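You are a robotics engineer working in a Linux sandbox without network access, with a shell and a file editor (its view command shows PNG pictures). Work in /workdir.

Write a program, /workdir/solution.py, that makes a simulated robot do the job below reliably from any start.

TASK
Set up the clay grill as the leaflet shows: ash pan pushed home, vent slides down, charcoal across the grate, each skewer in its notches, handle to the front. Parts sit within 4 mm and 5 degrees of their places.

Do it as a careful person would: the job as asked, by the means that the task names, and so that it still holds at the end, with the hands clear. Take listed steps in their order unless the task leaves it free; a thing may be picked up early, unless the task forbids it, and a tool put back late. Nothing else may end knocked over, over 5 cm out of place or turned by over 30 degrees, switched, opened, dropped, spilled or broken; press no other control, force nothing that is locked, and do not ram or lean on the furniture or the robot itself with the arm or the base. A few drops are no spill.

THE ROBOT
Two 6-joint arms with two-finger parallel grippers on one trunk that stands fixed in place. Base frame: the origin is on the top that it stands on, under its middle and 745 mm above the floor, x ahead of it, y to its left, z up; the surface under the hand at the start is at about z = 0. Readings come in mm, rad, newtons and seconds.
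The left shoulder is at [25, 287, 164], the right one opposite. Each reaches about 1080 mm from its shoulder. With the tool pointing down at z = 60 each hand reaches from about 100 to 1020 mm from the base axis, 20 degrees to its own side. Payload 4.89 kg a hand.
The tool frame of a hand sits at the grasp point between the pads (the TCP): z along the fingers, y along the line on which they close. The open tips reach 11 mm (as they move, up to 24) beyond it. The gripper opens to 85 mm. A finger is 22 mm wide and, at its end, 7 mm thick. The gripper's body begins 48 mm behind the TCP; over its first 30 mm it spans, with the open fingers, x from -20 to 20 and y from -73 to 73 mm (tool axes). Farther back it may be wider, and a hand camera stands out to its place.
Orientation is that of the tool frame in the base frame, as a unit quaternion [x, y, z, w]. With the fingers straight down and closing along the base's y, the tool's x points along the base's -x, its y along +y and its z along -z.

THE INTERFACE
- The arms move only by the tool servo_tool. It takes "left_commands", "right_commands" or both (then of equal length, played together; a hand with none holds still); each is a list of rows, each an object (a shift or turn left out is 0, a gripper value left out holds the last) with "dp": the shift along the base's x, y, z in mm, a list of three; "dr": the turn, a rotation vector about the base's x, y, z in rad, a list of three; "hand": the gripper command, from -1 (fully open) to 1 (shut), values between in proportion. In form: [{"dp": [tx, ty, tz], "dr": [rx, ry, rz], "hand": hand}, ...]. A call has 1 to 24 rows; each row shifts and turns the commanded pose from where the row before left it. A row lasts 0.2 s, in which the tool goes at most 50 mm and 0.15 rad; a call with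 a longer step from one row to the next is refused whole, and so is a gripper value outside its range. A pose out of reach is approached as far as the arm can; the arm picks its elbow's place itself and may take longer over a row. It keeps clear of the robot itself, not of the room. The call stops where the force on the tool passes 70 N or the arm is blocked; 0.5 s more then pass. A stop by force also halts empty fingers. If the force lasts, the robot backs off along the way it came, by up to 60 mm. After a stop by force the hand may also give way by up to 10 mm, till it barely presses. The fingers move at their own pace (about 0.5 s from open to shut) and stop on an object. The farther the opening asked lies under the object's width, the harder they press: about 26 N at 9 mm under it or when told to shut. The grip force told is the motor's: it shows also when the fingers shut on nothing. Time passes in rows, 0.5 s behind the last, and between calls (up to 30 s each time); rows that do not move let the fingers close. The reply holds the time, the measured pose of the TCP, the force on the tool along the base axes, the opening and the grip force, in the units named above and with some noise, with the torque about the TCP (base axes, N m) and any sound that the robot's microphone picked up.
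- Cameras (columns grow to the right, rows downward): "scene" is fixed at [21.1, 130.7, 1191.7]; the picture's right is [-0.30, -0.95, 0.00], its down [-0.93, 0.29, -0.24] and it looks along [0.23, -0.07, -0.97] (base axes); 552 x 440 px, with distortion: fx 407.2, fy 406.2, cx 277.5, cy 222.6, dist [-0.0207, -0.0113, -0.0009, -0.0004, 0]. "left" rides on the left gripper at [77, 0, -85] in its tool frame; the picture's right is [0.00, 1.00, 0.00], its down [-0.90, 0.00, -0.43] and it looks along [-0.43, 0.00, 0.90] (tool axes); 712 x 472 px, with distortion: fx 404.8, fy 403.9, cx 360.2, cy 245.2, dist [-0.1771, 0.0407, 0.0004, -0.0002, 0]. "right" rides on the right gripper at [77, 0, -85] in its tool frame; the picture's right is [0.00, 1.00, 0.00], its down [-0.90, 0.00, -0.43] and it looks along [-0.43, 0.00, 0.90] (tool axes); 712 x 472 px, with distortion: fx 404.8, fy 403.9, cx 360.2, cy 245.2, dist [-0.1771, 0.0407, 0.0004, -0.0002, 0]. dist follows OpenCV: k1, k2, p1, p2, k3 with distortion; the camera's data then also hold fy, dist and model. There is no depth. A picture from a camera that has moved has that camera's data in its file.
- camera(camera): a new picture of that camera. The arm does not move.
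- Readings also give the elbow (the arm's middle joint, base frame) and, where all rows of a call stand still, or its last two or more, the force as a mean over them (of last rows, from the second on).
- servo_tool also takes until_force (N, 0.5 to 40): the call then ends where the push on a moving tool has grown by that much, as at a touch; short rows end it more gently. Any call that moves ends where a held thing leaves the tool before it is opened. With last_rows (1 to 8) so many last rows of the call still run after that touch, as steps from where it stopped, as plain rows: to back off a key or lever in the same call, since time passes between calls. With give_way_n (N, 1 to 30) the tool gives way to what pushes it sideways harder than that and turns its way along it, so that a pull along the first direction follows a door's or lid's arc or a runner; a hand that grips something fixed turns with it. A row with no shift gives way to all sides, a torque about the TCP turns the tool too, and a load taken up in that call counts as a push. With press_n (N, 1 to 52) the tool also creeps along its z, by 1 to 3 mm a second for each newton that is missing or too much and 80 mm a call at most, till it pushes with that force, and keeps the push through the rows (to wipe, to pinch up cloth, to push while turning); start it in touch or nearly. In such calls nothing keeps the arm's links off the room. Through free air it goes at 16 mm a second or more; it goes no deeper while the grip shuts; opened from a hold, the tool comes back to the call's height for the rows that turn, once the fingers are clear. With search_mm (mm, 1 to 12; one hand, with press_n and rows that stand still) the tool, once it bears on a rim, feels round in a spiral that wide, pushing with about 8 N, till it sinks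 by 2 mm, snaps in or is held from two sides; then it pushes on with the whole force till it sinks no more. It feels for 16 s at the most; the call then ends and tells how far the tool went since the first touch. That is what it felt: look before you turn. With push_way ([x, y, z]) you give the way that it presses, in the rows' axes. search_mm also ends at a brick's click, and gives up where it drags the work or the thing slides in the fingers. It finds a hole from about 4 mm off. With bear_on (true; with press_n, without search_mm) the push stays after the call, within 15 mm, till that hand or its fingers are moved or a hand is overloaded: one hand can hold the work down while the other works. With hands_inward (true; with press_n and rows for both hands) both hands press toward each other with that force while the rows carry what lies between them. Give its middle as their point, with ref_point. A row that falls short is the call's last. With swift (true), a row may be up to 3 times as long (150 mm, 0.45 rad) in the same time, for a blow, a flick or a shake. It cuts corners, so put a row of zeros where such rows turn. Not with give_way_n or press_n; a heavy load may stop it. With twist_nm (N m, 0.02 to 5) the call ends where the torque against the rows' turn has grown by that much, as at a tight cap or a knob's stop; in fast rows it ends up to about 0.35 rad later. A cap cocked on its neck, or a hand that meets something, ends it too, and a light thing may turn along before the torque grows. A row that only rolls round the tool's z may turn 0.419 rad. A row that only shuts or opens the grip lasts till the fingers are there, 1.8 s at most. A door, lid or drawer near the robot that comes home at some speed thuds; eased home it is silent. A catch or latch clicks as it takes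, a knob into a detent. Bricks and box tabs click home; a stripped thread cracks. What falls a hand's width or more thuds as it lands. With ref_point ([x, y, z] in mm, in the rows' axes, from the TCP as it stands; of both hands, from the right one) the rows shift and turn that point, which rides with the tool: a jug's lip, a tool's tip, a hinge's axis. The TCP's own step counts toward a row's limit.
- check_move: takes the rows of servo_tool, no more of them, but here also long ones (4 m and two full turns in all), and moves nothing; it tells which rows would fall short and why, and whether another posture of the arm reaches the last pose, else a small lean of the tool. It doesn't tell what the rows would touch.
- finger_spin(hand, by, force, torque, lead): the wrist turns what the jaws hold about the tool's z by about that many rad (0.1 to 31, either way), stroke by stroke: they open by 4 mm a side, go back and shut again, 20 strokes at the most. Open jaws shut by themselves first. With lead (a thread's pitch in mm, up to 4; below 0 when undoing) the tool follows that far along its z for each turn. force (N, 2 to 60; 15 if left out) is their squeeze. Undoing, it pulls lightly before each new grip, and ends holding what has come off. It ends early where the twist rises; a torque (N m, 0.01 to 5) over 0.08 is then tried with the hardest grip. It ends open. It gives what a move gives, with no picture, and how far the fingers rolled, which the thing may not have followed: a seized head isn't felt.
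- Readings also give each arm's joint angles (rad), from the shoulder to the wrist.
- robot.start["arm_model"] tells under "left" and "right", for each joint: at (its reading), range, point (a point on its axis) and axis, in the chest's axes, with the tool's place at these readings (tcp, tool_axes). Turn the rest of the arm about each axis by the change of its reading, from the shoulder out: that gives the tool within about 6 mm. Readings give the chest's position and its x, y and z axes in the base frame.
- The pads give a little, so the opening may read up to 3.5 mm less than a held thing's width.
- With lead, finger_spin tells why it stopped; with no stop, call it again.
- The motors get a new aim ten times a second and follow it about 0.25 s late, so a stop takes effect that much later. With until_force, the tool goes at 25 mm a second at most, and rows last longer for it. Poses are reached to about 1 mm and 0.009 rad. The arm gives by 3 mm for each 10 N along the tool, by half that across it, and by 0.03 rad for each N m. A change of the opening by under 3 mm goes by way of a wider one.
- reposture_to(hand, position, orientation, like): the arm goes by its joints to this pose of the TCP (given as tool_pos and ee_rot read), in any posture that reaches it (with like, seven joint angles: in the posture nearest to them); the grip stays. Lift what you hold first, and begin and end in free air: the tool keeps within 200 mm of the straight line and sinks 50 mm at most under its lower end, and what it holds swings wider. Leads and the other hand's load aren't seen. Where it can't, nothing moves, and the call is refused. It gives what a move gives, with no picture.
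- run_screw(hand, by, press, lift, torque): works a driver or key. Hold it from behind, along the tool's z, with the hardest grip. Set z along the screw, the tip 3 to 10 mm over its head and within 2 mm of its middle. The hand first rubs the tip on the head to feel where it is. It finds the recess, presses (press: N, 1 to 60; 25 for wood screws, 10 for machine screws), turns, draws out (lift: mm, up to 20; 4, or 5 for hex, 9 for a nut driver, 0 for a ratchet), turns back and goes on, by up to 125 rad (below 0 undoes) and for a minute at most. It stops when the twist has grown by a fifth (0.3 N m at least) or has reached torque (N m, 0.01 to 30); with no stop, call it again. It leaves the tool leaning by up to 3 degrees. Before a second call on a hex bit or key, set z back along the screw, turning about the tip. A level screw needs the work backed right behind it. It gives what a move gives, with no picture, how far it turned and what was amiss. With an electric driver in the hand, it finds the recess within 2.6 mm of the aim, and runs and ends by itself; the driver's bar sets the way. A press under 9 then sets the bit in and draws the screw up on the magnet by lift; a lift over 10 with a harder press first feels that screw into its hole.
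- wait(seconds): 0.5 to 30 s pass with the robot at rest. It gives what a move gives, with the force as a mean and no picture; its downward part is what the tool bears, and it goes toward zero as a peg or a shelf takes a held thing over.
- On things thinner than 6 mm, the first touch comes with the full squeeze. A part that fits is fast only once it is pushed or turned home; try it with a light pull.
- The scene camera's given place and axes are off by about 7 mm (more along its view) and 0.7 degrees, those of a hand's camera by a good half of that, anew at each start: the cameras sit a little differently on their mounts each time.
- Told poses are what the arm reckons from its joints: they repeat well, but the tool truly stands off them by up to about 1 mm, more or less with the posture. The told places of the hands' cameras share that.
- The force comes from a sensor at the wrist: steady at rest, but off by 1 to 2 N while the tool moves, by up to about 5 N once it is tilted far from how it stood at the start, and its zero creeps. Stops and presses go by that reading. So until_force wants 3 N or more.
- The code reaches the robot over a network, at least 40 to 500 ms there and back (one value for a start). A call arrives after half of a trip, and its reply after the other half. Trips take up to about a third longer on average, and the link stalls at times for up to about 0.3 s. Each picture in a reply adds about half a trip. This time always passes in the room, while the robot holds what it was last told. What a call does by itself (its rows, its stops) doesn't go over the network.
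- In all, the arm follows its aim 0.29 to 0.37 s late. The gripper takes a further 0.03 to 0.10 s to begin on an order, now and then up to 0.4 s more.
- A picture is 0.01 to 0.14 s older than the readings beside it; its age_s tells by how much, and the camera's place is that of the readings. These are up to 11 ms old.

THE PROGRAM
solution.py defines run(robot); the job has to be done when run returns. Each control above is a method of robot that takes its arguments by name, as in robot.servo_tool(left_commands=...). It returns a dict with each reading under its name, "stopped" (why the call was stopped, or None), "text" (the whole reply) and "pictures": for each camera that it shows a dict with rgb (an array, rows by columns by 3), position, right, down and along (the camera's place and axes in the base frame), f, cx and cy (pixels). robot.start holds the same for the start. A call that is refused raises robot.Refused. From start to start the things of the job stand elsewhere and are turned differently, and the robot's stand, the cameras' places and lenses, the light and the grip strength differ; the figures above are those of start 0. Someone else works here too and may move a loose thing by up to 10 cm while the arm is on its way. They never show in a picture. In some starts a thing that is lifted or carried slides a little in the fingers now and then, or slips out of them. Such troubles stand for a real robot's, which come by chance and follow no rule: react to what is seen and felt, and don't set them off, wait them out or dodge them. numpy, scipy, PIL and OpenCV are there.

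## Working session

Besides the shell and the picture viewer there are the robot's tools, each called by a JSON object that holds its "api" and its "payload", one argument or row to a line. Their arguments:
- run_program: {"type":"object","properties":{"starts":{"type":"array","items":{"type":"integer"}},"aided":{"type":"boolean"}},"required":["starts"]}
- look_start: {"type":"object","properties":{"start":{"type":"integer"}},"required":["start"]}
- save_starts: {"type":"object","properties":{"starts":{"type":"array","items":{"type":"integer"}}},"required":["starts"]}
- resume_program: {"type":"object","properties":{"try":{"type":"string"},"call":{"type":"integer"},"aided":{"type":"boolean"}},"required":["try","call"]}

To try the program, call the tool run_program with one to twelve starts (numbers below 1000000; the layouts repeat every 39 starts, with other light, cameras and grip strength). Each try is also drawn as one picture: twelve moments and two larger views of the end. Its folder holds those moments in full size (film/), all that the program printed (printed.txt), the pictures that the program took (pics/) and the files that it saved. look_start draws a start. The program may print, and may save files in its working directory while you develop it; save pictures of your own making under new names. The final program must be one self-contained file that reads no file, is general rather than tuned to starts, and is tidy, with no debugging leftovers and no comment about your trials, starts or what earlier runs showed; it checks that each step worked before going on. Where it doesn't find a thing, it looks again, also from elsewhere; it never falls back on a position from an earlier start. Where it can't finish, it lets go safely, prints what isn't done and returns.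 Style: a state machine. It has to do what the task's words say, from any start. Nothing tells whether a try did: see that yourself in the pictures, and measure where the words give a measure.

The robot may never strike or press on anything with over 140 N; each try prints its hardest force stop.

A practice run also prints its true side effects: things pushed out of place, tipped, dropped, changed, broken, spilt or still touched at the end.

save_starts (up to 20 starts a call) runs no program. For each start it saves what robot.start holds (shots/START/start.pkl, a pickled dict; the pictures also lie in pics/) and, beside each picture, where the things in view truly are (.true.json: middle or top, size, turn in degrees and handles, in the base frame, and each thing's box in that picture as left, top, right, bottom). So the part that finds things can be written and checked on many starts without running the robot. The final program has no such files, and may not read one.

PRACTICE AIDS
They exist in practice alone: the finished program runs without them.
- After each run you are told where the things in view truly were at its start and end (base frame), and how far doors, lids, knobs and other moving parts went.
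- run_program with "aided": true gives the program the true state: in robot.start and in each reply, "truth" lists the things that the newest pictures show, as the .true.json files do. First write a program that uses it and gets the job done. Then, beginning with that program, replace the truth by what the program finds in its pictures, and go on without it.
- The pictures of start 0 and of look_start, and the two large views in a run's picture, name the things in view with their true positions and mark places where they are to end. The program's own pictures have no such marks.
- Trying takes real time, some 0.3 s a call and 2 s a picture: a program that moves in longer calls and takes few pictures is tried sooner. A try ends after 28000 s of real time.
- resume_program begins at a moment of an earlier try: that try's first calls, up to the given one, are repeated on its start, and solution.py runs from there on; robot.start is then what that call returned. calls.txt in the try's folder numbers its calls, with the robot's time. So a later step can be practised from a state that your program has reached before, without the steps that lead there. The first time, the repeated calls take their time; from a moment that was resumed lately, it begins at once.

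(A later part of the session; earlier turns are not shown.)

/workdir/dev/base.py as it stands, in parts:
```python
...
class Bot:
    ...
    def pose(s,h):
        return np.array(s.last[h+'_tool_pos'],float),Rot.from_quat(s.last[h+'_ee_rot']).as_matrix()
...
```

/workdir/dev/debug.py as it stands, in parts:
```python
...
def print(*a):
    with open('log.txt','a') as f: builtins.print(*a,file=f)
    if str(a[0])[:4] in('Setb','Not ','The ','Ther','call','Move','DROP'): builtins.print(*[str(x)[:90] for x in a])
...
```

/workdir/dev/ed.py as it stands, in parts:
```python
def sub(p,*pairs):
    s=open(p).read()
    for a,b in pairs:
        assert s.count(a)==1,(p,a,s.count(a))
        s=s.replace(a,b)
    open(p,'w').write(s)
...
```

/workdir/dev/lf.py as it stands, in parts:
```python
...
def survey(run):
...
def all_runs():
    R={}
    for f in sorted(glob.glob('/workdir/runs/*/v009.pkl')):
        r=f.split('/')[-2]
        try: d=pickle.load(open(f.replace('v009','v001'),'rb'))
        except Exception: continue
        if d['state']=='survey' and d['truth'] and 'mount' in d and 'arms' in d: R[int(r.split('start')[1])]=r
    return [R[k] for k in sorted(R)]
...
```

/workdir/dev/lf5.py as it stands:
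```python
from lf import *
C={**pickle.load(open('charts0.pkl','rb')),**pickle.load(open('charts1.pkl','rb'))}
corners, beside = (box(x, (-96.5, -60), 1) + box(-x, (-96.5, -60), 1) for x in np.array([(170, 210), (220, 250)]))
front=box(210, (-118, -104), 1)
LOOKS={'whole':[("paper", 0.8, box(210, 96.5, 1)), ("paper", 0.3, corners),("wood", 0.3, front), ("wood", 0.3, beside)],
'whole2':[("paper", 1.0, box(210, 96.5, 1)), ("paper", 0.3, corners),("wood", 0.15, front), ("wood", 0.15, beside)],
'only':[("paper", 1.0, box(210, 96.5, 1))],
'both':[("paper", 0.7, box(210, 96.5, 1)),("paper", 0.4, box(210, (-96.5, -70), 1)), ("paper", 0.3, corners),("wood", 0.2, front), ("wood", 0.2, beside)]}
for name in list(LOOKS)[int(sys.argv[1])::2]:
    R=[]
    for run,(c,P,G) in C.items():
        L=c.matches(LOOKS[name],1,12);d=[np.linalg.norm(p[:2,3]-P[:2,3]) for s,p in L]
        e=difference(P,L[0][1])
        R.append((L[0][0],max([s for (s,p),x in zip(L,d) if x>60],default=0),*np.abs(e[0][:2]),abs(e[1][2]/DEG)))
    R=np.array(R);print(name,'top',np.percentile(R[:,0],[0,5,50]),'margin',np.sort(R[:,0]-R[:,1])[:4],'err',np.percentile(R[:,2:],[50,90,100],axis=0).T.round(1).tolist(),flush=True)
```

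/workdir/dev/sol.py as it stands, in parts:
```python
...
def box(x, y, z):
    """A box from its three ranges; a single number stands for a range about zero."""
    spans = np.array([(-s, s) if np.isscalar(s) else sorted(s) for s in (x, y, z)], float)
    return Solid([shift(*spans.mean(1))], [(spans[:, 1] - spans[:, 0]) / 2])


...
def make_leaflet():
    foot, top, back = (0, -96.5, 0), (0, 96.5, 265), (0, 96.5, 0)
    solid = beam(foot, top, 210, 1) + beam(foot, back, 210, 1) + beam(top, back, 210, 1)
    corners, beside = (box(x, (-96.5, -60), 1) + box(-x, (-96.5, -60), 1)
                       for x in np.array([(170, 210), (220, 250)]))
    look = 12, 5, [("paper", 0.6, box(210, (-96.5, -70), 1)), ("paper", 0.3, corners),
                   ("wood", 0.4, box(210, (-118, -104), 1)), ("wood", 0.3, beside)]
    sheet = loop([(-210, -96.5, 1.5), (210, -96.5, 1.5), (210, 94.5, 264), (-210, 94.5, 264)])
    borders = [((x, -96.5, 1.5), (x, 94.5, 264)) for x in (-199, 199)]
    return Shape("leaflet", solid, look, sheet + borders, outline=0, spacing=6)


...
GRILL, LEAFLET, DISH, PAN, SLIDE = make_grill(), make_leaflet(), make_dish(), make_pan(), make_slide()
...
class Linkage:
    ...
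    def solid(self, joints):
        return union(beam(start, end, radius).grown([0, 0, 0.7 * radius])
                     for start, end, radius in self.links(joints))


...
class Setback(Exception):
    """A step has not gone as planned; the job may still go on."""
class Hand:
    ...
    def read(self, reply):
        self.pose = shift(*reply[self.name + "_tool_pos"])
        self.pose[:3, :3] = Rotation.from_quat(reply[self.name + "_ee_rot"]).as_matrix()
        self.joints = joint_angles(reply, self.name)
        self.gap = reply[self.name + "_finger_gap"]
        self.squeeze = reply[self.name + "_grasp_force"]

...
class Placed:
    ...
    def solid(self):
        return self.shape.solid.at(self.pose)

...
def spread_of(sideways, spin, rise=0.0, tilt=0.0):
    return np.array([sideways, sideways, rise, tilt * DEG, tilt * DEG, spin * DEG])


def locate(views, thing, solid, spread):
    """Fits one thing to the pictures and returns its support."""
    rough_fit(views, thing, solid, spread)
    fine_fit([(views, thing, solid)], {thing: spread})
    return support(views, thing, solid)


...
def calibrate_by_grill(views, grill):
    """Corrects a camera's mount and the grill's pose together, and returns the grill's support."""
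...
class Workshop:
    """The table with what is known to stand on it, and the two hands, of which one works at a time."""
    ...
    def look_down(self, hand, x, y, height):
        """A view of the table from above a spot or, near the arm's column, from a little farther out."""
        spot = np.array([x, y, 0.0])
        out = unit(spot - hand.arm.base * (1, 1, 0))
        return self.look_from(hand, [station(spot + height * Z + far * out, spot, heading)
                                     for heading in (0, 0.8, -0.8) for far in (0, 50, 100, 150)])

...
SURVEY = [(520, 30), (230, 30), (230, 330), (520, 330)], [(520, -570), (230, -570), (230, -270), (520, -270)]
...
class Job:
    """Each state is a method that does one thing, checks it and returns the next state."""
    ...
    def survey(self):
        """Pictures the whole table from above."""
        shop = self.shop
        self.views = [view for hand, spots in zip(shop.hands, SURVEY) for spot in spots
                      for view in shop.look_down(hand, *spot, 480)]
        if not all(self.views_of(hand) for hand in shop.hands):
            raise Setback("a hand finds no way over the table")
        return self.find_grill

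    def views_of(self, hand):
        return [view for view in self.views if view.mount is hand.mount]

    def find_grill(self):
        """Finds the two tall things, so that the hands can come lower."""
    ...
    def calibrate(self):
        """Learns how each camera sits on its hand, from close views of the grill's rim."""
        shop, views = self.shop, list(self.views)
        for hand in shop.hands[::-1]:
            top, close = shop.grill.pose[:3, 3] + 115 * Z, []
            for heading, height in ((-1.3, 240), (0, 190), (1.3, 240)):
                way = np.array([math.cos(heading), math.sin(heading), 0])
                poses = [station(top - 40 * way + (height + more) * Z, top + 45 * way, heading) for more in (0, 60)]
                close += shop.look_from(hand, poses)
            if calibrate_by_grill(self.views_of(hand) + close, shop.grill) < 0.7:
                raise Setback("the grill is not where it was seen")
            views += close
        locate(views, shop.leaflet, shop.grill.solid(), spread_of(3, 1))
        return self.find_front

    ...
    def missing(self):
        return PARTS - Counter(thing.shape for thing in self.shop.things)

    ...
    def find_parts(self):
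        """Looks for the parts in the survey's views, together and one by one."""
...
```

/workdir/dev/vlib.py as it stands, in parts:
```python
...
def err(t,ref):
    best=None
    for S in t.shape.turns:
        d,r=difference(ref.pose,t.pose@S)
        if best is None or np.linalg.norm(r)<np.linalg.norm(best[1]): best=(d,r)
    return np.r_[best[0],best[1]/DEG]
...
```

```bash
cd /workdir; for s in 108 111; do echo "== $s"; awk '/PLAN vent slide/{p=1} /PLAN grate/{p=0} p' runs/050_start$s/log.txt | cut -c1-210 | head -75; done
```

```text
== 108
[61 t=163] PLAN vent slide at [ 500.1 -274.4    0. ] -> right vent slide left lean 0 x [-1.  0. -0.] open 28 cost 8.8 cpu 0.7
    fit v[20] vent slide s=0.92 last=[0.92, 103.21] d=[ 0.1  0.6 -0.3] r=[0.  0.  0.2] vs truth [ 0.2  1.2 -0.3] yaw 0.4 tilt 0.0/0
    fit v[20, 21] vent slide s=0.89 last=[0.86, 106.85] d=[-0.   0.2 -1.3] r=[ 0.   0.  -0.3] vs truth [ 0.2  1.4 -1.6] yaw 0.1 tilt 0.0/0
    gap 9.9 27.6
    fit v[22] vent slide held s=0.92 last=[0.92, 70.39] d=[ 2.3 -0.  -0.3] r=[-0.1  2.9 -0.3] vs truth [-0.1  0.1 -1.3] yaw 0.4 tilt 2.7/0
    fit v[22] grill s=0.89 last=[0.89, 103.2] d=[ 0.2 -0.2  0.3] r=[ 0.   0.  -0.1] vs truth [-0.5 -0.7  4.6] yaw -0.5 tilt 0.0/0
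    fit v[22, 23] vent slide held s=0.93 last=[0.92, 71.28] d=[-0.1 -0.   0.1] r=[ 0.1 -0.   0.1] vs truth [-0.3 -0.4 -0.8] yaw 0.5 tilt 0.1/3
    fit v[23] grill s=0.95 last=[0.95, 101.65] d=[0.2 0.2 0.3] r=[ 0.  0. -0.] vs truth [-0.3 -0.5  4.7] yaw -0.5 tilt 0.0/0
    not seated, try 1
    fit v[24] vent slide held s=0.91 last=[0.91, 71.16] d=[ 0.2 -0.1 -0. ] r=[0.1 0.3 0.1] vs truth [-0.2 -1.  -1.9] yaw 0.4 tilt 0.4/2
    fit v[24] grill s=0.95 last=[0.95, 101.51] d=[-0.1 -0.3  0.3] r=[ 0.  0. -0.] vs truth [-0.4 -0.9  4.6] yaw -0.5 tilt 0.0/0
      stop: stopped in row 10 (left hand): touch [-0.9  2.4 -0.3] at [-0.1 -0.1 34.6] [-0.2  0.3  0.2] []
    not seated, try 2
    fit v[25] vent slide held s=0.91 last=[0.91, 70.84] d=[ 0.  -0.  -0.1] r=[ 0.   0.  -0.2] vs truth [-0.4 -0.3 -1.6] yaw -0.3 tilt 0.4/3
    fit v[25] grill s=0.92 last=[0.92, 101.46] d=[ 0.  -0.1 -0.3] r=[0. 0. 0.] vs truth [-0.4 -1.   4.1] yaw -0.5 tilt 0.0/0
      stop: stopped in row 9 (left hand): touch [-0.6  2.5  0.4] at [ 0.6 -0.1 37.3] [-0.1 -0.1  0.2] []
    not seated, try 3
    fit v[26] vent slide held s=0.89 last=[0.89, 70.96] d=[-0.1  0.1  0.1] r=[-0.1 -0.  -0.1] vs truth [-0.4 -0.4 -1.5] yaw 0.3 tilt 0.6/3
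    fit v[26] grill s=0.99 last=[0.99, 101.44] d=[ 0.   0.3 -0. ] r=[ 0.  0. -0.] vs truth [-0.4 -0.7  4.3] yaw -0.5 tilt 0.0/0
      stop: stopped in row 6 (left hand): touch [-0.5 -2.9 -0.9] at [-0.  -0.6 46.9] [-0.3 -0.2 -0. ] []
    not seated, try 4
    fit v[27] vent slide held s=0.87 last=[0.87, 70.23] d=[ 0.2 -0.   0.1] r=[ 0.1  0.4 -0.1] vs truth [-0.8 -0.5 -1.1] yaw 0.4 tilt 0.6/3
    fit v[27] grill s=0.97 last=[0.97, 103.63] d=[-0.  -0.   0.1] r=[0. 0. 0.] vs truth [-0.4 -0.7  4.4] yaw -0.5 tilt 0.0/0
      stop: stopped in row 10 (left hand): touch [-0.4  0.2 -0.6] at [-0.1  1.4 34.8] [0.1 0.4 0.1] []
    not seated, try 5
    fit v[28] vent slide held s=0.89 last=[0.89, 70.63] d=[-0. -0. -0.] r=[-0.   0.1  0.2] vs truth [ 0.  -0.7 -1.3] yaw -0.2 tilt 0.1/3
    fit v[28] grill s=0.91 last=[0.91, 101.39] d=[0.1 0.1 0.3] r=[0. 0. 0.] vs truth [-0.2 -0.6  4.6] yaw -0.5 tilt 0.0/0
      stop: stopped in row 8 (left hand): touch [-0.9  0.  -0.8] at [ 0.6 -1.2 38.3] [-0.1 -0.2  0.4] []
Setback: the vent slide stays 38 mm short of its place
      stop: stopped in row 15 (left hand): touch [0.  1.3 0.5] at [-0.  -0.2 -0.8] [-0.2  0.1 -0. ] []
    seated off [-0.  -0.2 -0.8] [-0.2  0.1 -0. ] squeeze 28.1 tries 0
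   MOVED sight_grill vent slide [441.0, -281.0, 22.0] 30.0 tilt 0
    fit v[29] grill s=1.00 last=[1.0, 327.09] d=[-0.1  0.   0.2] r=[0. 0. 0.] vs truth [-0.3 -0.6  4.6] yaw -0.5 tilt 0.0/0
[117 t=286] sight_grill up to v29 [] []
[117 t=286] PLAN vent slide at [ 440.  -281.9    0. ] -> [ 520.  -281.9] left lean 15 x [-1.   0.  -0.3] open 28 cost 10.1 cpu 2.9
    fit v[30] vent slide s=0.87 last=[0.87, 98.62] d=[ 2.   0.7 -0.3] r=[ 0.   0.  -0.4] vs truth [ 1.  -0.2 -0.3] yaw -0.4 tilt 0.0/0
    fit v[30, 31] vent slide s=0.85 last=[0.83, 102.98] d=[ 0.   0.3 -0.3] r=[ 0.   0.  -0.1] vs truth [ 1.   0.1 -0.5] yaw -0.5 tilt 0.0/0
    gap 9.9 28.2
      stop: stopped in row 14 (left hand): touch [-0.5  0.3  1.5] at [-0.3  0.3 -0.5] [-0.  -0.1  0.2] []
    seated off [-0.3  0.3 -0.5] [-0.  -0.1  0.2] squeeze 27.6 tries 0
   MOVED sight_grill vent slide [520.0, -281.0, 22.0] -120.0 tilt 0
    fit v[32] grill s=0.94 last=[0.94, 327.75] d=[-0.  -0.1 -0. ] r=[0. 0. 0.] vs truth [-0.4 -0.6  4.3] yaw -0.4 tilt 0.0/0
[138 t=331] sight_grill up to v32 [] []
[138 t=331] PLAN vent slide at [ 358.7 -268.7    0. ] -> right vent slide left lean 13 x [-1.   0.   0.2] open 28 cost 2.6 cpu 2.6
    fit v[33] vent slide s=0.92 last=[0.92, 104.56] d=[-0.6 -0.7 -0.3] r=[ 0.  0. -0.] vs truth [ 0.1 -0.4 -0.3] yaw 0.2 tilt 0.0/0
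    fit v[33, 34] vent slide s=0.90 last=[0.9, 106.28] d=[-0.1 -0.1  0.6] r=[ 0.   0.  -0.1] vs truth [-0.  -0.5  0.4] yaw 0.1 tilt 0.0/0
    gap 9.9 28.0
    fit v[35] vent slide held s=0.83 last=[0.83, 85.65] d=[-0.5 -0.2  0.1] r=[-0.  -0.4  0.3] vs truth [-0.9 -0.9 -0.4] yaw -0.7 tilt 0.7/0
    fit v[35] grill s=0.99 last=[0.99, 105.28] d=[-0.2 -0.2 -0.3] r=[ 0.  0. -0.] vs truth [-0.6 -0.9  4. ] yaw -0.5 tilt 0.0/0
      stop: stopped in row 9 (left hand): touch [0. 1. 1.] at [-0.3  0.8  0.2] [ 0.  -0.1 -0.2] []
    seated off [-0.3  0.8  0.2] [ 0.  -0.1 -0.2] squeeze 27.9 tries 0
    fit v[36, 37] grill s=0.99 last=[0.97, 103.51] d=[ 0.4 -0.  -0.3] r=[ 0.  0. -0.] vs truth [-0.3 -0.9  4.1] yaw -0.5 tilt 0.0/0
    fit v[36, 37] vent slide s=0.68 last=[0.65, 97.27] d=[ 0.9  0.2 -1.1] r=[ 0.2 -0.  -0.2] vs truth [-0.1 -0.2 -1.1] yaw -0.7 tilt 0.2/2
    VERIFY right vent slide [-0.2  0.9 -0. ] [ 0.   0.2 -0.2]
[162 t=379] PLAN vent slide at [ 520.  -281.9    0. ] -> left vent slide right lean 13 x [-1.   0.   0.2] open 28 cost 3.3 cpu 1.5
    fit v[38] vent slide s=0.92 last=[0.92, 103.85] d=[ 0.2  0.8 -0. ] r=[0.  0.  0.2] vs truth [ 0.2 -0.1 -0. ] yaw 0.2 tilt 0.0/0
    fit v[38, 39] vent slide s=0.96 last=[0.97, 105.51] d=[-0.1 -0.1  0.2] r=[0. 0. 0.] vs truth [ 0.2 -0.2  0.2] yaw 0.2 tilt 0.0/0
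    gap 9.9 28.2
    fit v[40] vent slide held s=0.97 last=[0.97, 83.21] d=[0.1 0.1 0.2] r=[-0.1  0.4 -0.2] vs truth [ 0.2  0.8 -0.5] yaw 0.6 tilt 0.3/0
    fit v[40] grill s=0.86 last=[0.86, 106.87] d=[ 0.1 -0.4  0.6] r=[0. 0. 0.] vs truth [-0.2 -1.3  5. ] yaw -0.5 tilt 0.0/0
      stop: stopped in row 9 (right hand): touch [ 0.4  3.7 -2.2] at [-0.9 -0.9 36.9] [0.1 0.3 0.1] []
    not seated, try 1
    fit v[41] vent slide held s=0.95 last=[0.95, 74.93] d=[0.  0.1 0.2] r=[-0.1  0.1 -0.2] vs truth [ 0.2  0.9 -0.2] yaw 0.7 tilt 0.4/0
    fit v[41] grill s=0.98 last=[0.98, 113.55] d=[0.2 1.1 0.6] r=[0. 0. 0.] vs truth [ 0.1 -0.2  5. ] yaw -0.4 tilt 0.0/0
      stop: stopped in row 9 (right hand): touch [0.1 0.2 1.6] at [-0.4  0.4 -0.4] [-0.4 -0.4  0.2] []
    seated off [-0.4  0.4 -0.4] [-0.4 -0.4  0.2] squeeze 27.6 tries 1
    fit v[42, 43] grill s=0.99 last=[0.99, 118.57] d=[-0.2  0.1  0.5] r=[0. 0. 0.] vs truth [-0.1 -0.1  4.9] yaw -0.4 tilt 0.0/0
    fit v[42, 43] vent slide s=0.97 last=[0.93, 88.77] d=[ 1.   0.6 -1.3] r=[ 0.2 -0.  -0. ] vs truth [ 0.3 -0.1 -1.3] yaw -0.4 tilt 0.2/1
    VERIFY left vent slide [-0.6  1.  -0.2] [ 0.   0.2 -0. ]
== 111
[58 t=143] PLAN vent slide at [ 362.2 -159.7    0. ] -> right vent slide left lean 13 x [-1.   0.   0.2] open 28 cost 2.7 cpu 2.5
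    fit v[20] vent slide s=0.91 last=[0.91, 102.33] d=[-0.1 -0.5 -0.3] r=[0.  0.  0.2] vs truth [ 0.1 -0.2 -0.3] yaw 0.2 tilt 0.0/0
    fit v[20, 21] vent slide s=0.89 last=[0.86, 104.84] d=[ 0.1 -0.2  0.4] r=[ 0.  0. -0.] vs truth [ 0.2 -0.4  0.1] yaw 0.2 tilt 0.0/0
    gap 10.1 33.3
    fit v[22] vent slide held s=0.93 last=[0.93, 81.37] d=[0.9 0.1 1.5] r=[-0.1  1.9  0. ] vs truth [-0.4  1.  -0.3] yaw 0.3 tilt 1.7/0
    fit v[22] grill s=0.99 last=[0.99, 107.92] d=[ 0.2 -0.2  0.1] r=[0.  0.  0.1] vs truth [-0.1  0.7  4.8] yaw -0.4 tilt 0.0/0
      stop: stopped in row 9 (left hand): touch [0.8 0.8 0.3] at [-0.2 -0.4 -0.1] [0.  0.  0.1] []
    seated off [-0.2 -0.4 -0.1] [0.  0.  0.1] squeeze 33.6 tries 0
    fit v[23, 24] grill s=0.92 last=[0.88, 213.14] d=[-0.  -0.3 -0.3] r=[0. 0. 0.] vs truth [-0.1  0.4  4.4] yaw -0.4 tilt 0.0/0
    fit v[23, 24] vent slide s=0.70 last=[0.67, 90.21] d=[-0.5 -0.4 -1.3] r=[-0.1 -0.  -0.5] vs truth [ 0.3  0.6 -1.3] yaw 0.1 tilt 0.1/0
    VERIFY right vent slide [ 0.4 -0.5 -0.5] [ 0.  -0.1 -0.5]
[83 t=189] PLAN vent slide at [ 550.4 -141.8    0. ] -> left vent slide left lean 20 x [-0.9  0.   0.3] open 28 cost 4.5 cpu 1.3
    fit v[25] vent slide s=0.96 last=[0.96, 106.36] d=[0.2 0.2 0. ] r=[ 0.   0.  -0.6] vs truth [-0.4  0.4  0. ] yaw 0.3 tilt 0.0/0
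    fit v[25, 26] vent slide s=0.90 last=[0.89, 105.9] d=[-0.2 -0.2  0.4] r=[0. 0. 0.] vs truth [-0.6  0.2  0.4] yaw 0.3 tilt 0.0/0
    gap 10.1 34.0
    fit v[27] vent slide held s=0.95 last=[0.95, 95.34] d=[-4.7 -0.  -2.3] r=[  0.3 -10.5  -0.1] vs truth [-0.9  2.7  2.3] yaw 0.6 tilt 10.9/5
    fit v[27] grill s=0.97 last=[0.97, 106.54] d=[-0.3  0.4 -0.2] r=[ 0.   0.  -0.1] vs truth [-0.4  0.7  4.6] yaw -0.5 tilt 0.0/0
    fit v[27, 28] vent slide held s=0.96 last=[0.93, 94.31] d=[-0.  -0.   0.1] r=[-0.  0.  0.] vs truth [-1.   2.6  2.6] yaw 0.6 tilt 0.1/6
    fit v[28] grill s=0.99 last=[0.99, 87.81] d=[ 0.1  0.3 -0.1] r=[0. 0. 0.] vs truth [-0.3  1.   4.6] yaw -0.4 tilt 0.0/0
      stop: stopped in row 5 (left hand): touch [-0.7 -0.6  1.8] at [-3.7 -0.1 47.6] [0.2 0.2 0. ] []
    not seated, try 1
    fit v[29] vent slide held s=0.93 last=[0.93, 94.92] d=[-0.1  0.   0.1] r=[-0. -0.  0.] vs truth [-0.8  3.3  1.7] yaw 0.6 tilt 0.2/6
    fit v[29] grill s=0.99 last=[0.99, 88.02] d=[-0.1  0.3 -0.1] r=[ 0.  0. -0.] vs truth [-0.4  1.3  4.7] yaw -0.5 tilt 0.0/0
      stop: stopped in row 5 (left hand): touch [-1.   0.   1.5] at [-3.5  0.9 48.8] [0.1 0.3 0.2] []
    not seated, try 2
    fit v[30] vent slide held s=0.93 last=[0.93, 94.78] d=[ 0.  -0.   0.1] r=[-0.   0.1 -0. ] vs truth [-0.7  3.   1.9] yaw -0.3 tilt 0.3/5
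    fit v[30] grill s=0.99 last=[0.99, 87.95] d=[ 0.2 -0.1 -0.1] r=[0. 0. 0.] vs truth [-0.1  1.2  4.7] yaw -0.4 tilt 0.0/0
      stop: stopped in row 5 (left hand): touch [-1.2 -1.   1.6] at [-2.9  0.4 49.2] [0.1 0.3 0.2] []
    not seated, try 3
    fit v[31] vent slide held s=0.93 last=[0.93, 94.27] d=[-0.1  0.   0.2] r=[-0.1  0.1 -0.1] vs truth [-0.2  2.7  1.4] yaw -0.3 tilt 0.4/5
    fit v[31] grill s=0.99 last=[0.99, 87.73] d=[-0.  -0.6 -0.1] r=[0. 0. 0.] vs truth [-0.2  0.6  4.7] yaw -0.4 tilt 0.0/0
      stop: stopped in row 6 (left hand): touch [-0.9  2.1  0.3] at [-3.2  0.5 46.6] [-0.   0.7  0.2] []
    not seated, try 4
    fit v[32] vent slide held s=0.92 last=[0.92, 95.53] d=[-0.1  0.   0.3] r=[ 0.  0. -0.] vs truth [-0.5  2.4  2. ] yaw 0.3 tilt 0.4/6
    fit v[32] grill s=0.99 last=[0.99, 91.88] d=[-0.1 -0.3 -0. ] r=[0. 0. 0.] vs truth [-0.2  0.3  4.7] yaw -0.4 tilt 0.0/0
      stop: stopped in row 5 (left hand): touch [-0.6  0.1  1.8] at [-3.6  1.2 48.7] [-0.1 -0.3 -0.3] []
    not seated, try 5
    fit v[33] vent slide held s=0.93 last=[0.93, 94.68] d=[-0.1 -0.   0.1] r=[-0. -0. -0.] vs truth [-0.7  3.1  0.7] yaw -0.1 tilt 0.4/5
    fit v[33] grill s=0.99 last=[0.99, 87.83] d=[-0.   0.2 -0.3] r=[ 0.  0. -0.] vs truth [-0.3  0.5  4.5] yaw -0.4 tilt 0.0/0
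      stop: stopped in row 5 (left hand): touch [-0.5  0.2  1.9] at [-3.5 -1.2 48.4] [-0.2  0.2  0.1] []
Setback: the vent slide stays 48 mm short of its place
      stop: stopped in row 12 (left hand): touch [-0.4 -0.9  2. ] at [ 0.8 -0.1  2.9] [ 0.1 -0.1 -0.2] []
    seated off [ 0.8 -0.1  2.9] [ 0.1 -0.1 -0.2] squeeze 33.5 tries 0
   MOVED sight_grill vent slide [359.0, 190.0, 22.0] 60.0 tilt 0
    fit v[34] grill s=1.00 last=[1.0, 317.71] d=[ 0.2 -0.6 -0.1] r=[ 0.  0. -0.] vs truth [-0.1 -0.1  4.6] yaw -0.4 tilt 0.0/0
[135 t=272] sight_grill up to v34 [] []
[135 t=272] PLAN vent slide at [360.  193.3   0. ] -> left vent slide left lean 13 x [-1.   0.   0.2] open 28 cost 2.7 cpu 1.0
    fit v[35] vent slide s=0.94 last=[0.94, 107.52] d=[-0.7 -3.2 -0.3] r=[ 0.   0.  -0.5] vs truth [ 0.3  0.1 -0.3] yaw -0.5 tilt 0.0/0
    fit v[35, 36] vent slide s=0.92 last=[0.85, 105.02] d=[0.  0.1 0. ] r=[0. 0. 0.] vs truth [ 0.3  0.2 -0.3] yaw -0.4 tilt 0.0/0
    gap 10.1 33.4
    fit v[37] vent slide held s=0.91 last=[0.91, 85.34] d=[-3.2  0.2  3.5] r=[-0.1 -8.1 -0.1] vs truth [-0.8  0.7 -1.2] yaw 0.4 tilt 7.7/8
    fit v[37] grill s=0.99 last=[0.99, 107.79] d=[-0.2  0.2 -0. ] r=[ 0.  0. -0.] vs truth [-0.3  0.1  4.7] yaw -0.5 tilt 0.0/0
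    fit v[37, 38] vent slide held s=0.92 last=[0.93, 85.41] d=[-0.  -0.   0.1] r=[0. 0. 0.] vs truth [-1.1  1.1 -1.7] yaw 0.3 tilt 0.2/0
    fit v[38] grill s=0.99 last=[0.99, 101.32] d=[-0.2  0.4 -0.1] r=[0. 0. 0.] vs truth [-0.5  0.5  4.6] yaw -0.4 tilt 0.0/0
    seated off [ 0.   0.6 -1.8] [-0.  -0.4 -0.3] squeeze 34.1 tries 0
    fit v[39, 40] grill s=1.00 last=[0.99, 200.31] d=[ 0.3 -0.1  0.1] r=[0. 0. 0.] vs truth [-0.3  0.4  4.9] yaw -0.4 tilt 0.0/0
    fit v[39, 40] vent slide s=0.89 last=[0.91, 88.23] d=[ 0.7  1.1 -0.2] r=[ 0.  -0.1 -0. ] vs truth [-0.6  1.  -0.2] yaw -0.4 tilt 0.1/1
    VERIFY left vent slide [-1.1  0.7  0.5] [ 0.1  0.  -0. ]
```

```bash
cd /workdir/dev; export OMP_NUM_THREADS=1 OPENBLAS_NUM_THREADS=1
sed -n 1,200p src/60_workshop.py
```

```text
# ----------------------------------------------------------------------------------- the workshop

TABLE, MAST = box(1500, 1500, (-60, -3)), box(46, 46, (0, 175)) + box(18, 18, (0, 1200))
PARKS = [np.array([swing, -0.4, 1.6, 1.2, math.pi / 2, 0]) for swing in (-0.6, -1.1, -0.1, 0.3)]


class Workshop:
    """The table with what is known to stand on it, and the two hands, of which one works at a time."""

    def __init__(self, robot):
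        self.robot = robot
        self.hands = [Hand(robot, name) for name in ("left", "right")]
        self.things, self.seated = [], {}
        self.grill, self.leaflet = None, None
        self.extent = np.zeros((0, 2))
        self.unknown = box((330, 1500), 1500, (0, 280)) + box((200, 330), 1500, (0, 70))

    def other(self, hand):
        return self.hands[hand is self.hands[0]]

    def all(self, *shapes):
        return [thing for thing in self.things if thing.shape in shapes]

    def loose(self, *shapes):
        """The things of some shapes, or of all, that are neither the grill nor seated in it."""
        return [thing for thing in (self.all(*shapes) if shapes else self.things)
                if thing is not self.grill and thing not in self.seated.values()]

    def unseat(self, thing):
        self.seated = {name: other for name, other in self.seated.items() if other is not thing}

    def remove(self, thing):
        self.unseat(thing)
        self.things.remove(thing)

    def solid(self, *without):
        """The things that stand in the room, as far as they can hide others."""
        return union(thing.solid() for thing in self.things if thing.shape is not DISH and thing not in without)

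    def bed(self, *without):
        """All on which a part may come to lie."""
        return self.solid(self.leaflet, *without) + union(dish.solid() for dish in self.all(DISH))

    def room(self, *without):
        """All that a hand must not meet."""
        return TABLE + MAST + self.unknown + self.solid(*without) + union(dish.solid() for dish in self.all(DISH))

    def fence(self):
        """Bars the table to the left and right of the known things, and the room's corner behind it."""
        points = np.vstack([self.extent] + [thing.balls()[:, :2] for thing in self.things])
        self.extent = np.array([points.min(0), points.max(0)])
        right, left = self.extent[:, 1] + (-130, 100)
        back = self.leaflet.balls()[:, 0].max() - 30
        self.unknown = (box((330, 1500), (left, 1500), (0, 280)) + box((200, 330), (left, 1500), (0, 70))
                        + box((330, 1500), (-1500, right), (0, 100)) + box((200, 330), (-1500, right), (0, 70))
                        + box((back, 1500), (-1500, self.grill.pose[1, 3] - 420), (0, 1500)))

    def base(self, goal):
        """The frame in which a goal is given: the table's, the grill's, or that of the part which bears it."""
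        if not goal.name:
            return np.eye(4)
        pose, yaw = self.seated.get(goal.on, self.grill).pose, yaw_of(self.grill.pose)
        return standing(*pose[:2, 3], yaw + wrapped(2 * (yaw_of(pose) - yaw)) / 2)

    def covered(self, goal):
        """Whether a goal lies under the rim frame, where less of it shows and the frame's play blurs its place."""
        return "rim frame" in self.seated and goal.place[2, 3] < 100

    def in_slot(self, thing):
        return thing.shape in (PAN, SLIDE) and self.grill.solid().gap(thing.balls()) < -2

    def follow_grill(self, views, spread, cover=Solid(), far=0):
        """Fits the grill anew by its rim or the frame on it, and with it all that is seated in it.

        It is sought as far as given from its old place. Its height is fitted too, for the arms differ a little,
        but is not kept. Returns the support of the fit.
        """
        crown = self.seated.get("rim frame", self.grill)
        copy = Placed(crown.shape, crown.pose)
        ticks = range(-far, far + 1, 35)
        starts = [shift(x, y) @ crown.pose for x in ticks for y in ticks if far]
        near, wide = spread_of(spread, spread / 2, spread / 3.5), spread_of(10, 7, 0.7)
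        fit = refit(views, copy, self.solid(crown) + cover, near, wide, starts)
        if fit.share > SURE:
            change = shift(z=crown.pose[2, 3] - copy.pose[2, 3]) @ copy.pose @ inverse(crown.pose)
            for thing in (self.grill, *self.seated.values()):
                thing.pose = change @ thing.pose
        return fit

    def ground(self, pose):
        """The height of what lies under a place: the dish's floor or the table."""
        point = np.array([[*pose[:2, 3], 2.0]])
        return 5.0 * any(dish.solid().distance(point)[0] < 0 for dish in self.all(DISH))

    def space(self, hand, other_joints=None):
        other = self.other(hand)
        other_balls = other.balls(other.joints if other_joints is None else other_joints)
        load = hand.load.balls() if hand.load else None
        return Space(hand.arm, self.room(), other_balls, [min(hand.gap, FULL_GAP)], load)

    def travel(self, hand, pose):
        """Takes a hand to a pose past the other arm as it stands. Returns whether there was a way."""
        space = self.space(hand)
        legs = space.route(hand.aim, pose) if space.clearance(pose) >= 1 else None
        for leg in legs or ():
            hand.move(leg)
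        return legs is not None

    def parks(self, hand, poses=()):
        """The joint angles at which a hand can wait while the other is at some poses, the best first."""
        for joints in PARKS:
            if Space(self.other(hand).arm, Solid(), hand.balls(joints), [FULL_GAP]).least(poses, 2) >= 2:
                yield joints

    def park(self, hand, joints):
        return hand.is_at(joints) or self.travel(hand, hand.arm.tool(joints))

    def retire(self, hand):
        return any(self.park(hand, joints) for joints in PARKS[:2])

    def reach(self, hand, pose, then=()):
        """Takes a hand to a pose, with the other arm clear of it and of the poses to follow.

        Returns whether there was a way.
        """
        other = self.other(hand)
        for joints in sorted(self.parks(other, [pose, *then]), key=other.is_at, reverse=True):
            if self.space(hand, joints).clearance(pose) < 1:
                continue
            parked = self.park(other, joints) or self.retire(hand) and self.park(other, joints)
            if parked and self.travel(hand, pose):
                return True
        return False

    def look(self, hand):
        picture = self.robot.camera(camera=hand.name)["pictures"][hand.name]
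        arms = union(each.arm.solid(each.joints) for each in self.hands) + MAST
        return View(picture, hand.pose[:3, 3], hand.mount, hand.gap, arms)

    def look_from(self, hand, poses):
        """A view from the first of some tool poses that a hand can reach, as a list of one or none."""
        for pose in poses:
            if self.space(hand, PARKS[1]).clearance(pose) > MARGIN and self.reach(hand, pose):
                return [self.look(hand)]
        return []

    def look_down(self, hand, x, y, height):
        """A view of the table from above a spot or, near the arm's column, from a little farther out."""
        spot = np.array([x, y, 0.0])
        out = unit(spot - hand.arm.base * (1, 1, 0))
        return self.look_from(hand, [station(spot + height * Z + far * out, spot, heading)
                                     for heading in (0, 0.8, -0.8) for far in (0, 50, 100, 150)])

    def look_at(self, hand, target, offset):
        """A view of a target from an offset, with the hand turned as little as may be."""
        now = math.atan2(-hand.aim[1, 0], -hand.aim[0, 0])
        headings = sorted(np.arange(8) * math.pi / 4, key=lambda way: abs(wrapped(way - now)))
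        return self.look_from(hand, [station(target + scale * np.asarray(offset), target, heading)
                                     for scale in (1, 1.3) for heading in headings])

    def look_near(self, target, offsets):
        """Such views by whichever hand can take them, the one that is nearer first."""
        views = []
        for offset in offsets:
            first, second = sorted(self.hands, key=lambda hand: math.dist(hand.pose[:3, 3], target))
            views += self.look_at(first, target, offset) or self.look_at(second, target, offset)
        return views

    def look_into(self, goal, ways):
        """Views of a goal's place, from the side that shows it best and turned from there by some angles."""
        offsets = [(self.grill.pose @ turn(Z, way))[:3, :3] @ goal.seen_from for way in ways]
        return self.look_near((self.base(goal) @ goal.place)[:3, 3], offsets)
```

```bash
cd /workdir/dev; export OMP_NUM_THREADS=1 OPENBLAS_NUM_THREADS=1
python3 - <<'E'
import re
s=open('lf5.py').read()
a=s.index("LOOKS=");b=s.index("for name in")
s=s[:a]+"""LOOKS={'a':[("paper", 1.0, box(210, 96.5, 1)),("paper", 0.3, box(210, (-96.5, -70), 1)), ("paper", 0.3, corners),("wood", 0.15, front), ("wood", 0.15, beside)],
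'b':[("paper", 0.9, box(210, (-96.5,20), 1)), ("paper", 0.4, corners),("wood", 0.15, front), ("wood", 0.2, beside)]}
"""+s[b:]
open('lf5.py','w').write(s)
E
(python3 lf5.py 0) & python3 lf5.py 1; wait
```

```text
b top [0.82 0.85 0.94] margin [0.06 0.06 0.09 0.09] err [[2.0, 5.0, 24.0], [2.0, 6.0, 11.0], [1.2, 1.5, 179.8]]
a top [1.06 1.07 1.3 ] margin [0.11 0.11 0.24 0.26] err [[2.0, 5.0, 9.0], [2.0, 6.0, 11.0], [1.2, 1.2, 2.2]]
```

```bash
cd /workdir/dev; export OMP_NUM_THREADS=1 OPENBLAS_NUM_THREADS=1
python3 - <<'E'
from ed import *
sub('src/20_shapes.py',('''    look = 12, 5, [("paper", 0.6, box(210, (-96.5, -70), 1)), ("paper", 0.3, corners),
                   ("wood", 0.4, box(210, (-118, -104), 1)), ("wood", 0.3, beside)]
''','''    look = 12, 5, [("paper", 1.0, box(210, 96.5, 1)), ("paper", 0.2, box(210, (-96.5, -70), 1)),
                   ("paper", 0.3, corners), ("wood", 0.15, box(210, (-118, -104), 1)), ("wood", 0.15, beside)]
'''))
sub('src/70_job.py',('''        """Pictures the whole table from above."""
        shop = self.shop
        self.views = [view for hand, spots in zip(shop.hands, SURVEY) for spot in spots
                      for view in shop.look_down(hand, *spot, 480)]
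''','''        """Pictures the whole table from above, and after a setback from another height."""
        shop, height = self.shop, (480, 560, 520)[self.setbacks % 3]
        self.views = [view for hand, spots in zip(shop.hands, SURVEY) for spot in spots
                      for view in shop.look_down(hand, *spot, height)]
'''),('''        locate(views, shop.leaflet, shop.grill.solid(), spread_of(3, 1))
''','''        if locate(views, shop.leaflet, shop.grill.solid(), spread_of(4, 1.2)).share < 0.25:
            raise Setback("the leaflet is not where it was seen")
'''))
E
./build.sh dev/debug.py
cat > lf6.py <<'E'
# whole opening, offline, on the saved surveys
from lf import *
import sol
k=int(sys.argv[1])
for run in all_runs()[k::2]:
    V,M,T=survey(run);S=[v for v in V if v.d['state']=='survey'];t0=time.process_time()
    truth=[]
    for v in S:
        for t in v.truth:
            if not any(u.shape is t.shape and np.linalg.norm(u.pose[:3,3]-t.pose[:3,3])<5 for u in truth): truth.append(t)
    shop=Workshop.__new__(Workshop);shop.things=[];shop.seated={};shop.extent=np.zeros((0,2))
    class H: pass
    shop.hands=[H(),H()]
    for h,n in zip(shop.hands,('left','right')): h.mount=M[n]
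    job=Job.__new__(Job);job.shop=shop;job.views=S;job.disproved=[];job.plan_sweep=lambda:None
    job.find_grill();views=list(S);sh=[]
    for n,h in zip(('right','left'),shop.hands[::-1]):
        close=[v for v in V if v.d['state']=='calibrate' and v.hand==n]
        sh.append(calibrate_by_grill(job.views_of(h)+close,shop.grill));views+=close
    ls=locate(views,shop.leaflet,shop.grill.solid(),spread_of(4,1.2)).share
    le=err(shop.leaflet,T[LEAFLET]) if LEAFLET in T else np.zeros(6)
    job.find_parts()
    bad=[]
    for t in shop.things[2:]:
        c=[u for u in truth if u.shape is t.shape]
        if not c: continue
        e=min((err(t,u) for u in c),key=lambda e:np.linalg.norm(e[:2]))
        if np.linalg.norm(e[:2])>5 or abs(e[5])>5: bad.append((t.shape.name,e[[0,1,2,5]].round().tolist()))
    print(run,'grill %.2f leaflet %.2f'%(min(sh),ls),le[[0,1,5]].round(1),'missing',[s.name for s in job.missing().elements()],'bad',bad,flush=True)
E
(time python3 lf6.py 0 > lf0.txt 2>&1) & python3 lf6.py 1 > lf1.txt 2>&1; wait; cat lf0.txt lf1.txt | wc -l
```

```text
Still running in the background as job /tmp/bash_jobs.1000/0873d545a874 (pid 14862).
```

```bash
cd /workdir/dev; cat lf0.txt lf1.txt | wc -l; cat lf0.txt lf1.txt | grep -v "missing \[\] bad \[\]" | cut -c1-200; echo; cat lf0.txt lf1.txt | sort -k5,5n | head -5; cat lf0.txt lf1.txt | sort -k3,3n | head -3; cat lf0.txt lf1.txt | tr -d '[]' | awk '{a=($6<0?-$6:$6); b=($7<0?-$7:$7); print (a>b?a:b), $0}' | sort -rn | head -8
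```

```text
84
017_start21 grill 0.99 leaflet 0.61 [ 0.8 -1.5 -0.2] missing [] bad [('log', [-6.0, -2.0, 0.0, 1.0])]
050_start106 grill 1.00 leaflet 0.53 [ 2.1  0.4 -0.5] missing [] bad [('log', [-5.0, 1.0, 0.0, 1.0])]

019_start0 grill 0.99 leaflet 0.42 [-1.1 -0.2 -0. ] missing [] bad []
039_start116 grill 1.00 leaflet 0.47 [1.5 1.9 0.3] missing [] bad []
033_start36 grill 1.00 leaflet 0.48 [ 0.9  1.7 -0.4] missing [] bad []
050_start108 grill 1.00 leaflet 0.49 [0.9 1.4 0.1] missing [] bad []
032_start20 grill 1.00 leaflet 0.50 [ 0.8 -0.6  0. ] missing [] bad []
046_start94 grill 0.80 leaflet 0.55 [ 1.1 -0.4  0. ] missing [] bad []
018_start35 grill 0.97 leaflet 0.58 [ 1.9 -0.3  0. ] missing [] bad []
026_start32 grill 0.98 leaflet 0.52 [1.3 0.3 0.1] missing [] bad []
11.3 038_start49 grill 0.98 leaflet 0.53 -0.1 11.3  0.2 missing  bad 
3.5 050_start102 grill 1.00 leaflet 0.59 2.2 3.5 0.1 missing  bad 
2.9 032_start24 grill 0.98 leaflet 0.59 2.9 1.9 0.  missing  bad 
2.7 038_start80 grill 1.00 leaflet 0.50 0.2 2.7 0.6 missing  bad 
2.6 039_start85 grill 1.00 leaflet 0.68 1.4 2.6 0.2 missing  bad 
2.6 026_start38 grill 1.00 leaflet 0.54 1.1 2.6 0.3 missing  bad 
2.5 035_start46 grill 1.00 leaflet 0.67 0.2 2.5 0.2 missing  bad 
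2.5 033_start31 grill 1.00 leaflet 0.53 1.7 2.5 0.5 missing  bad 
```

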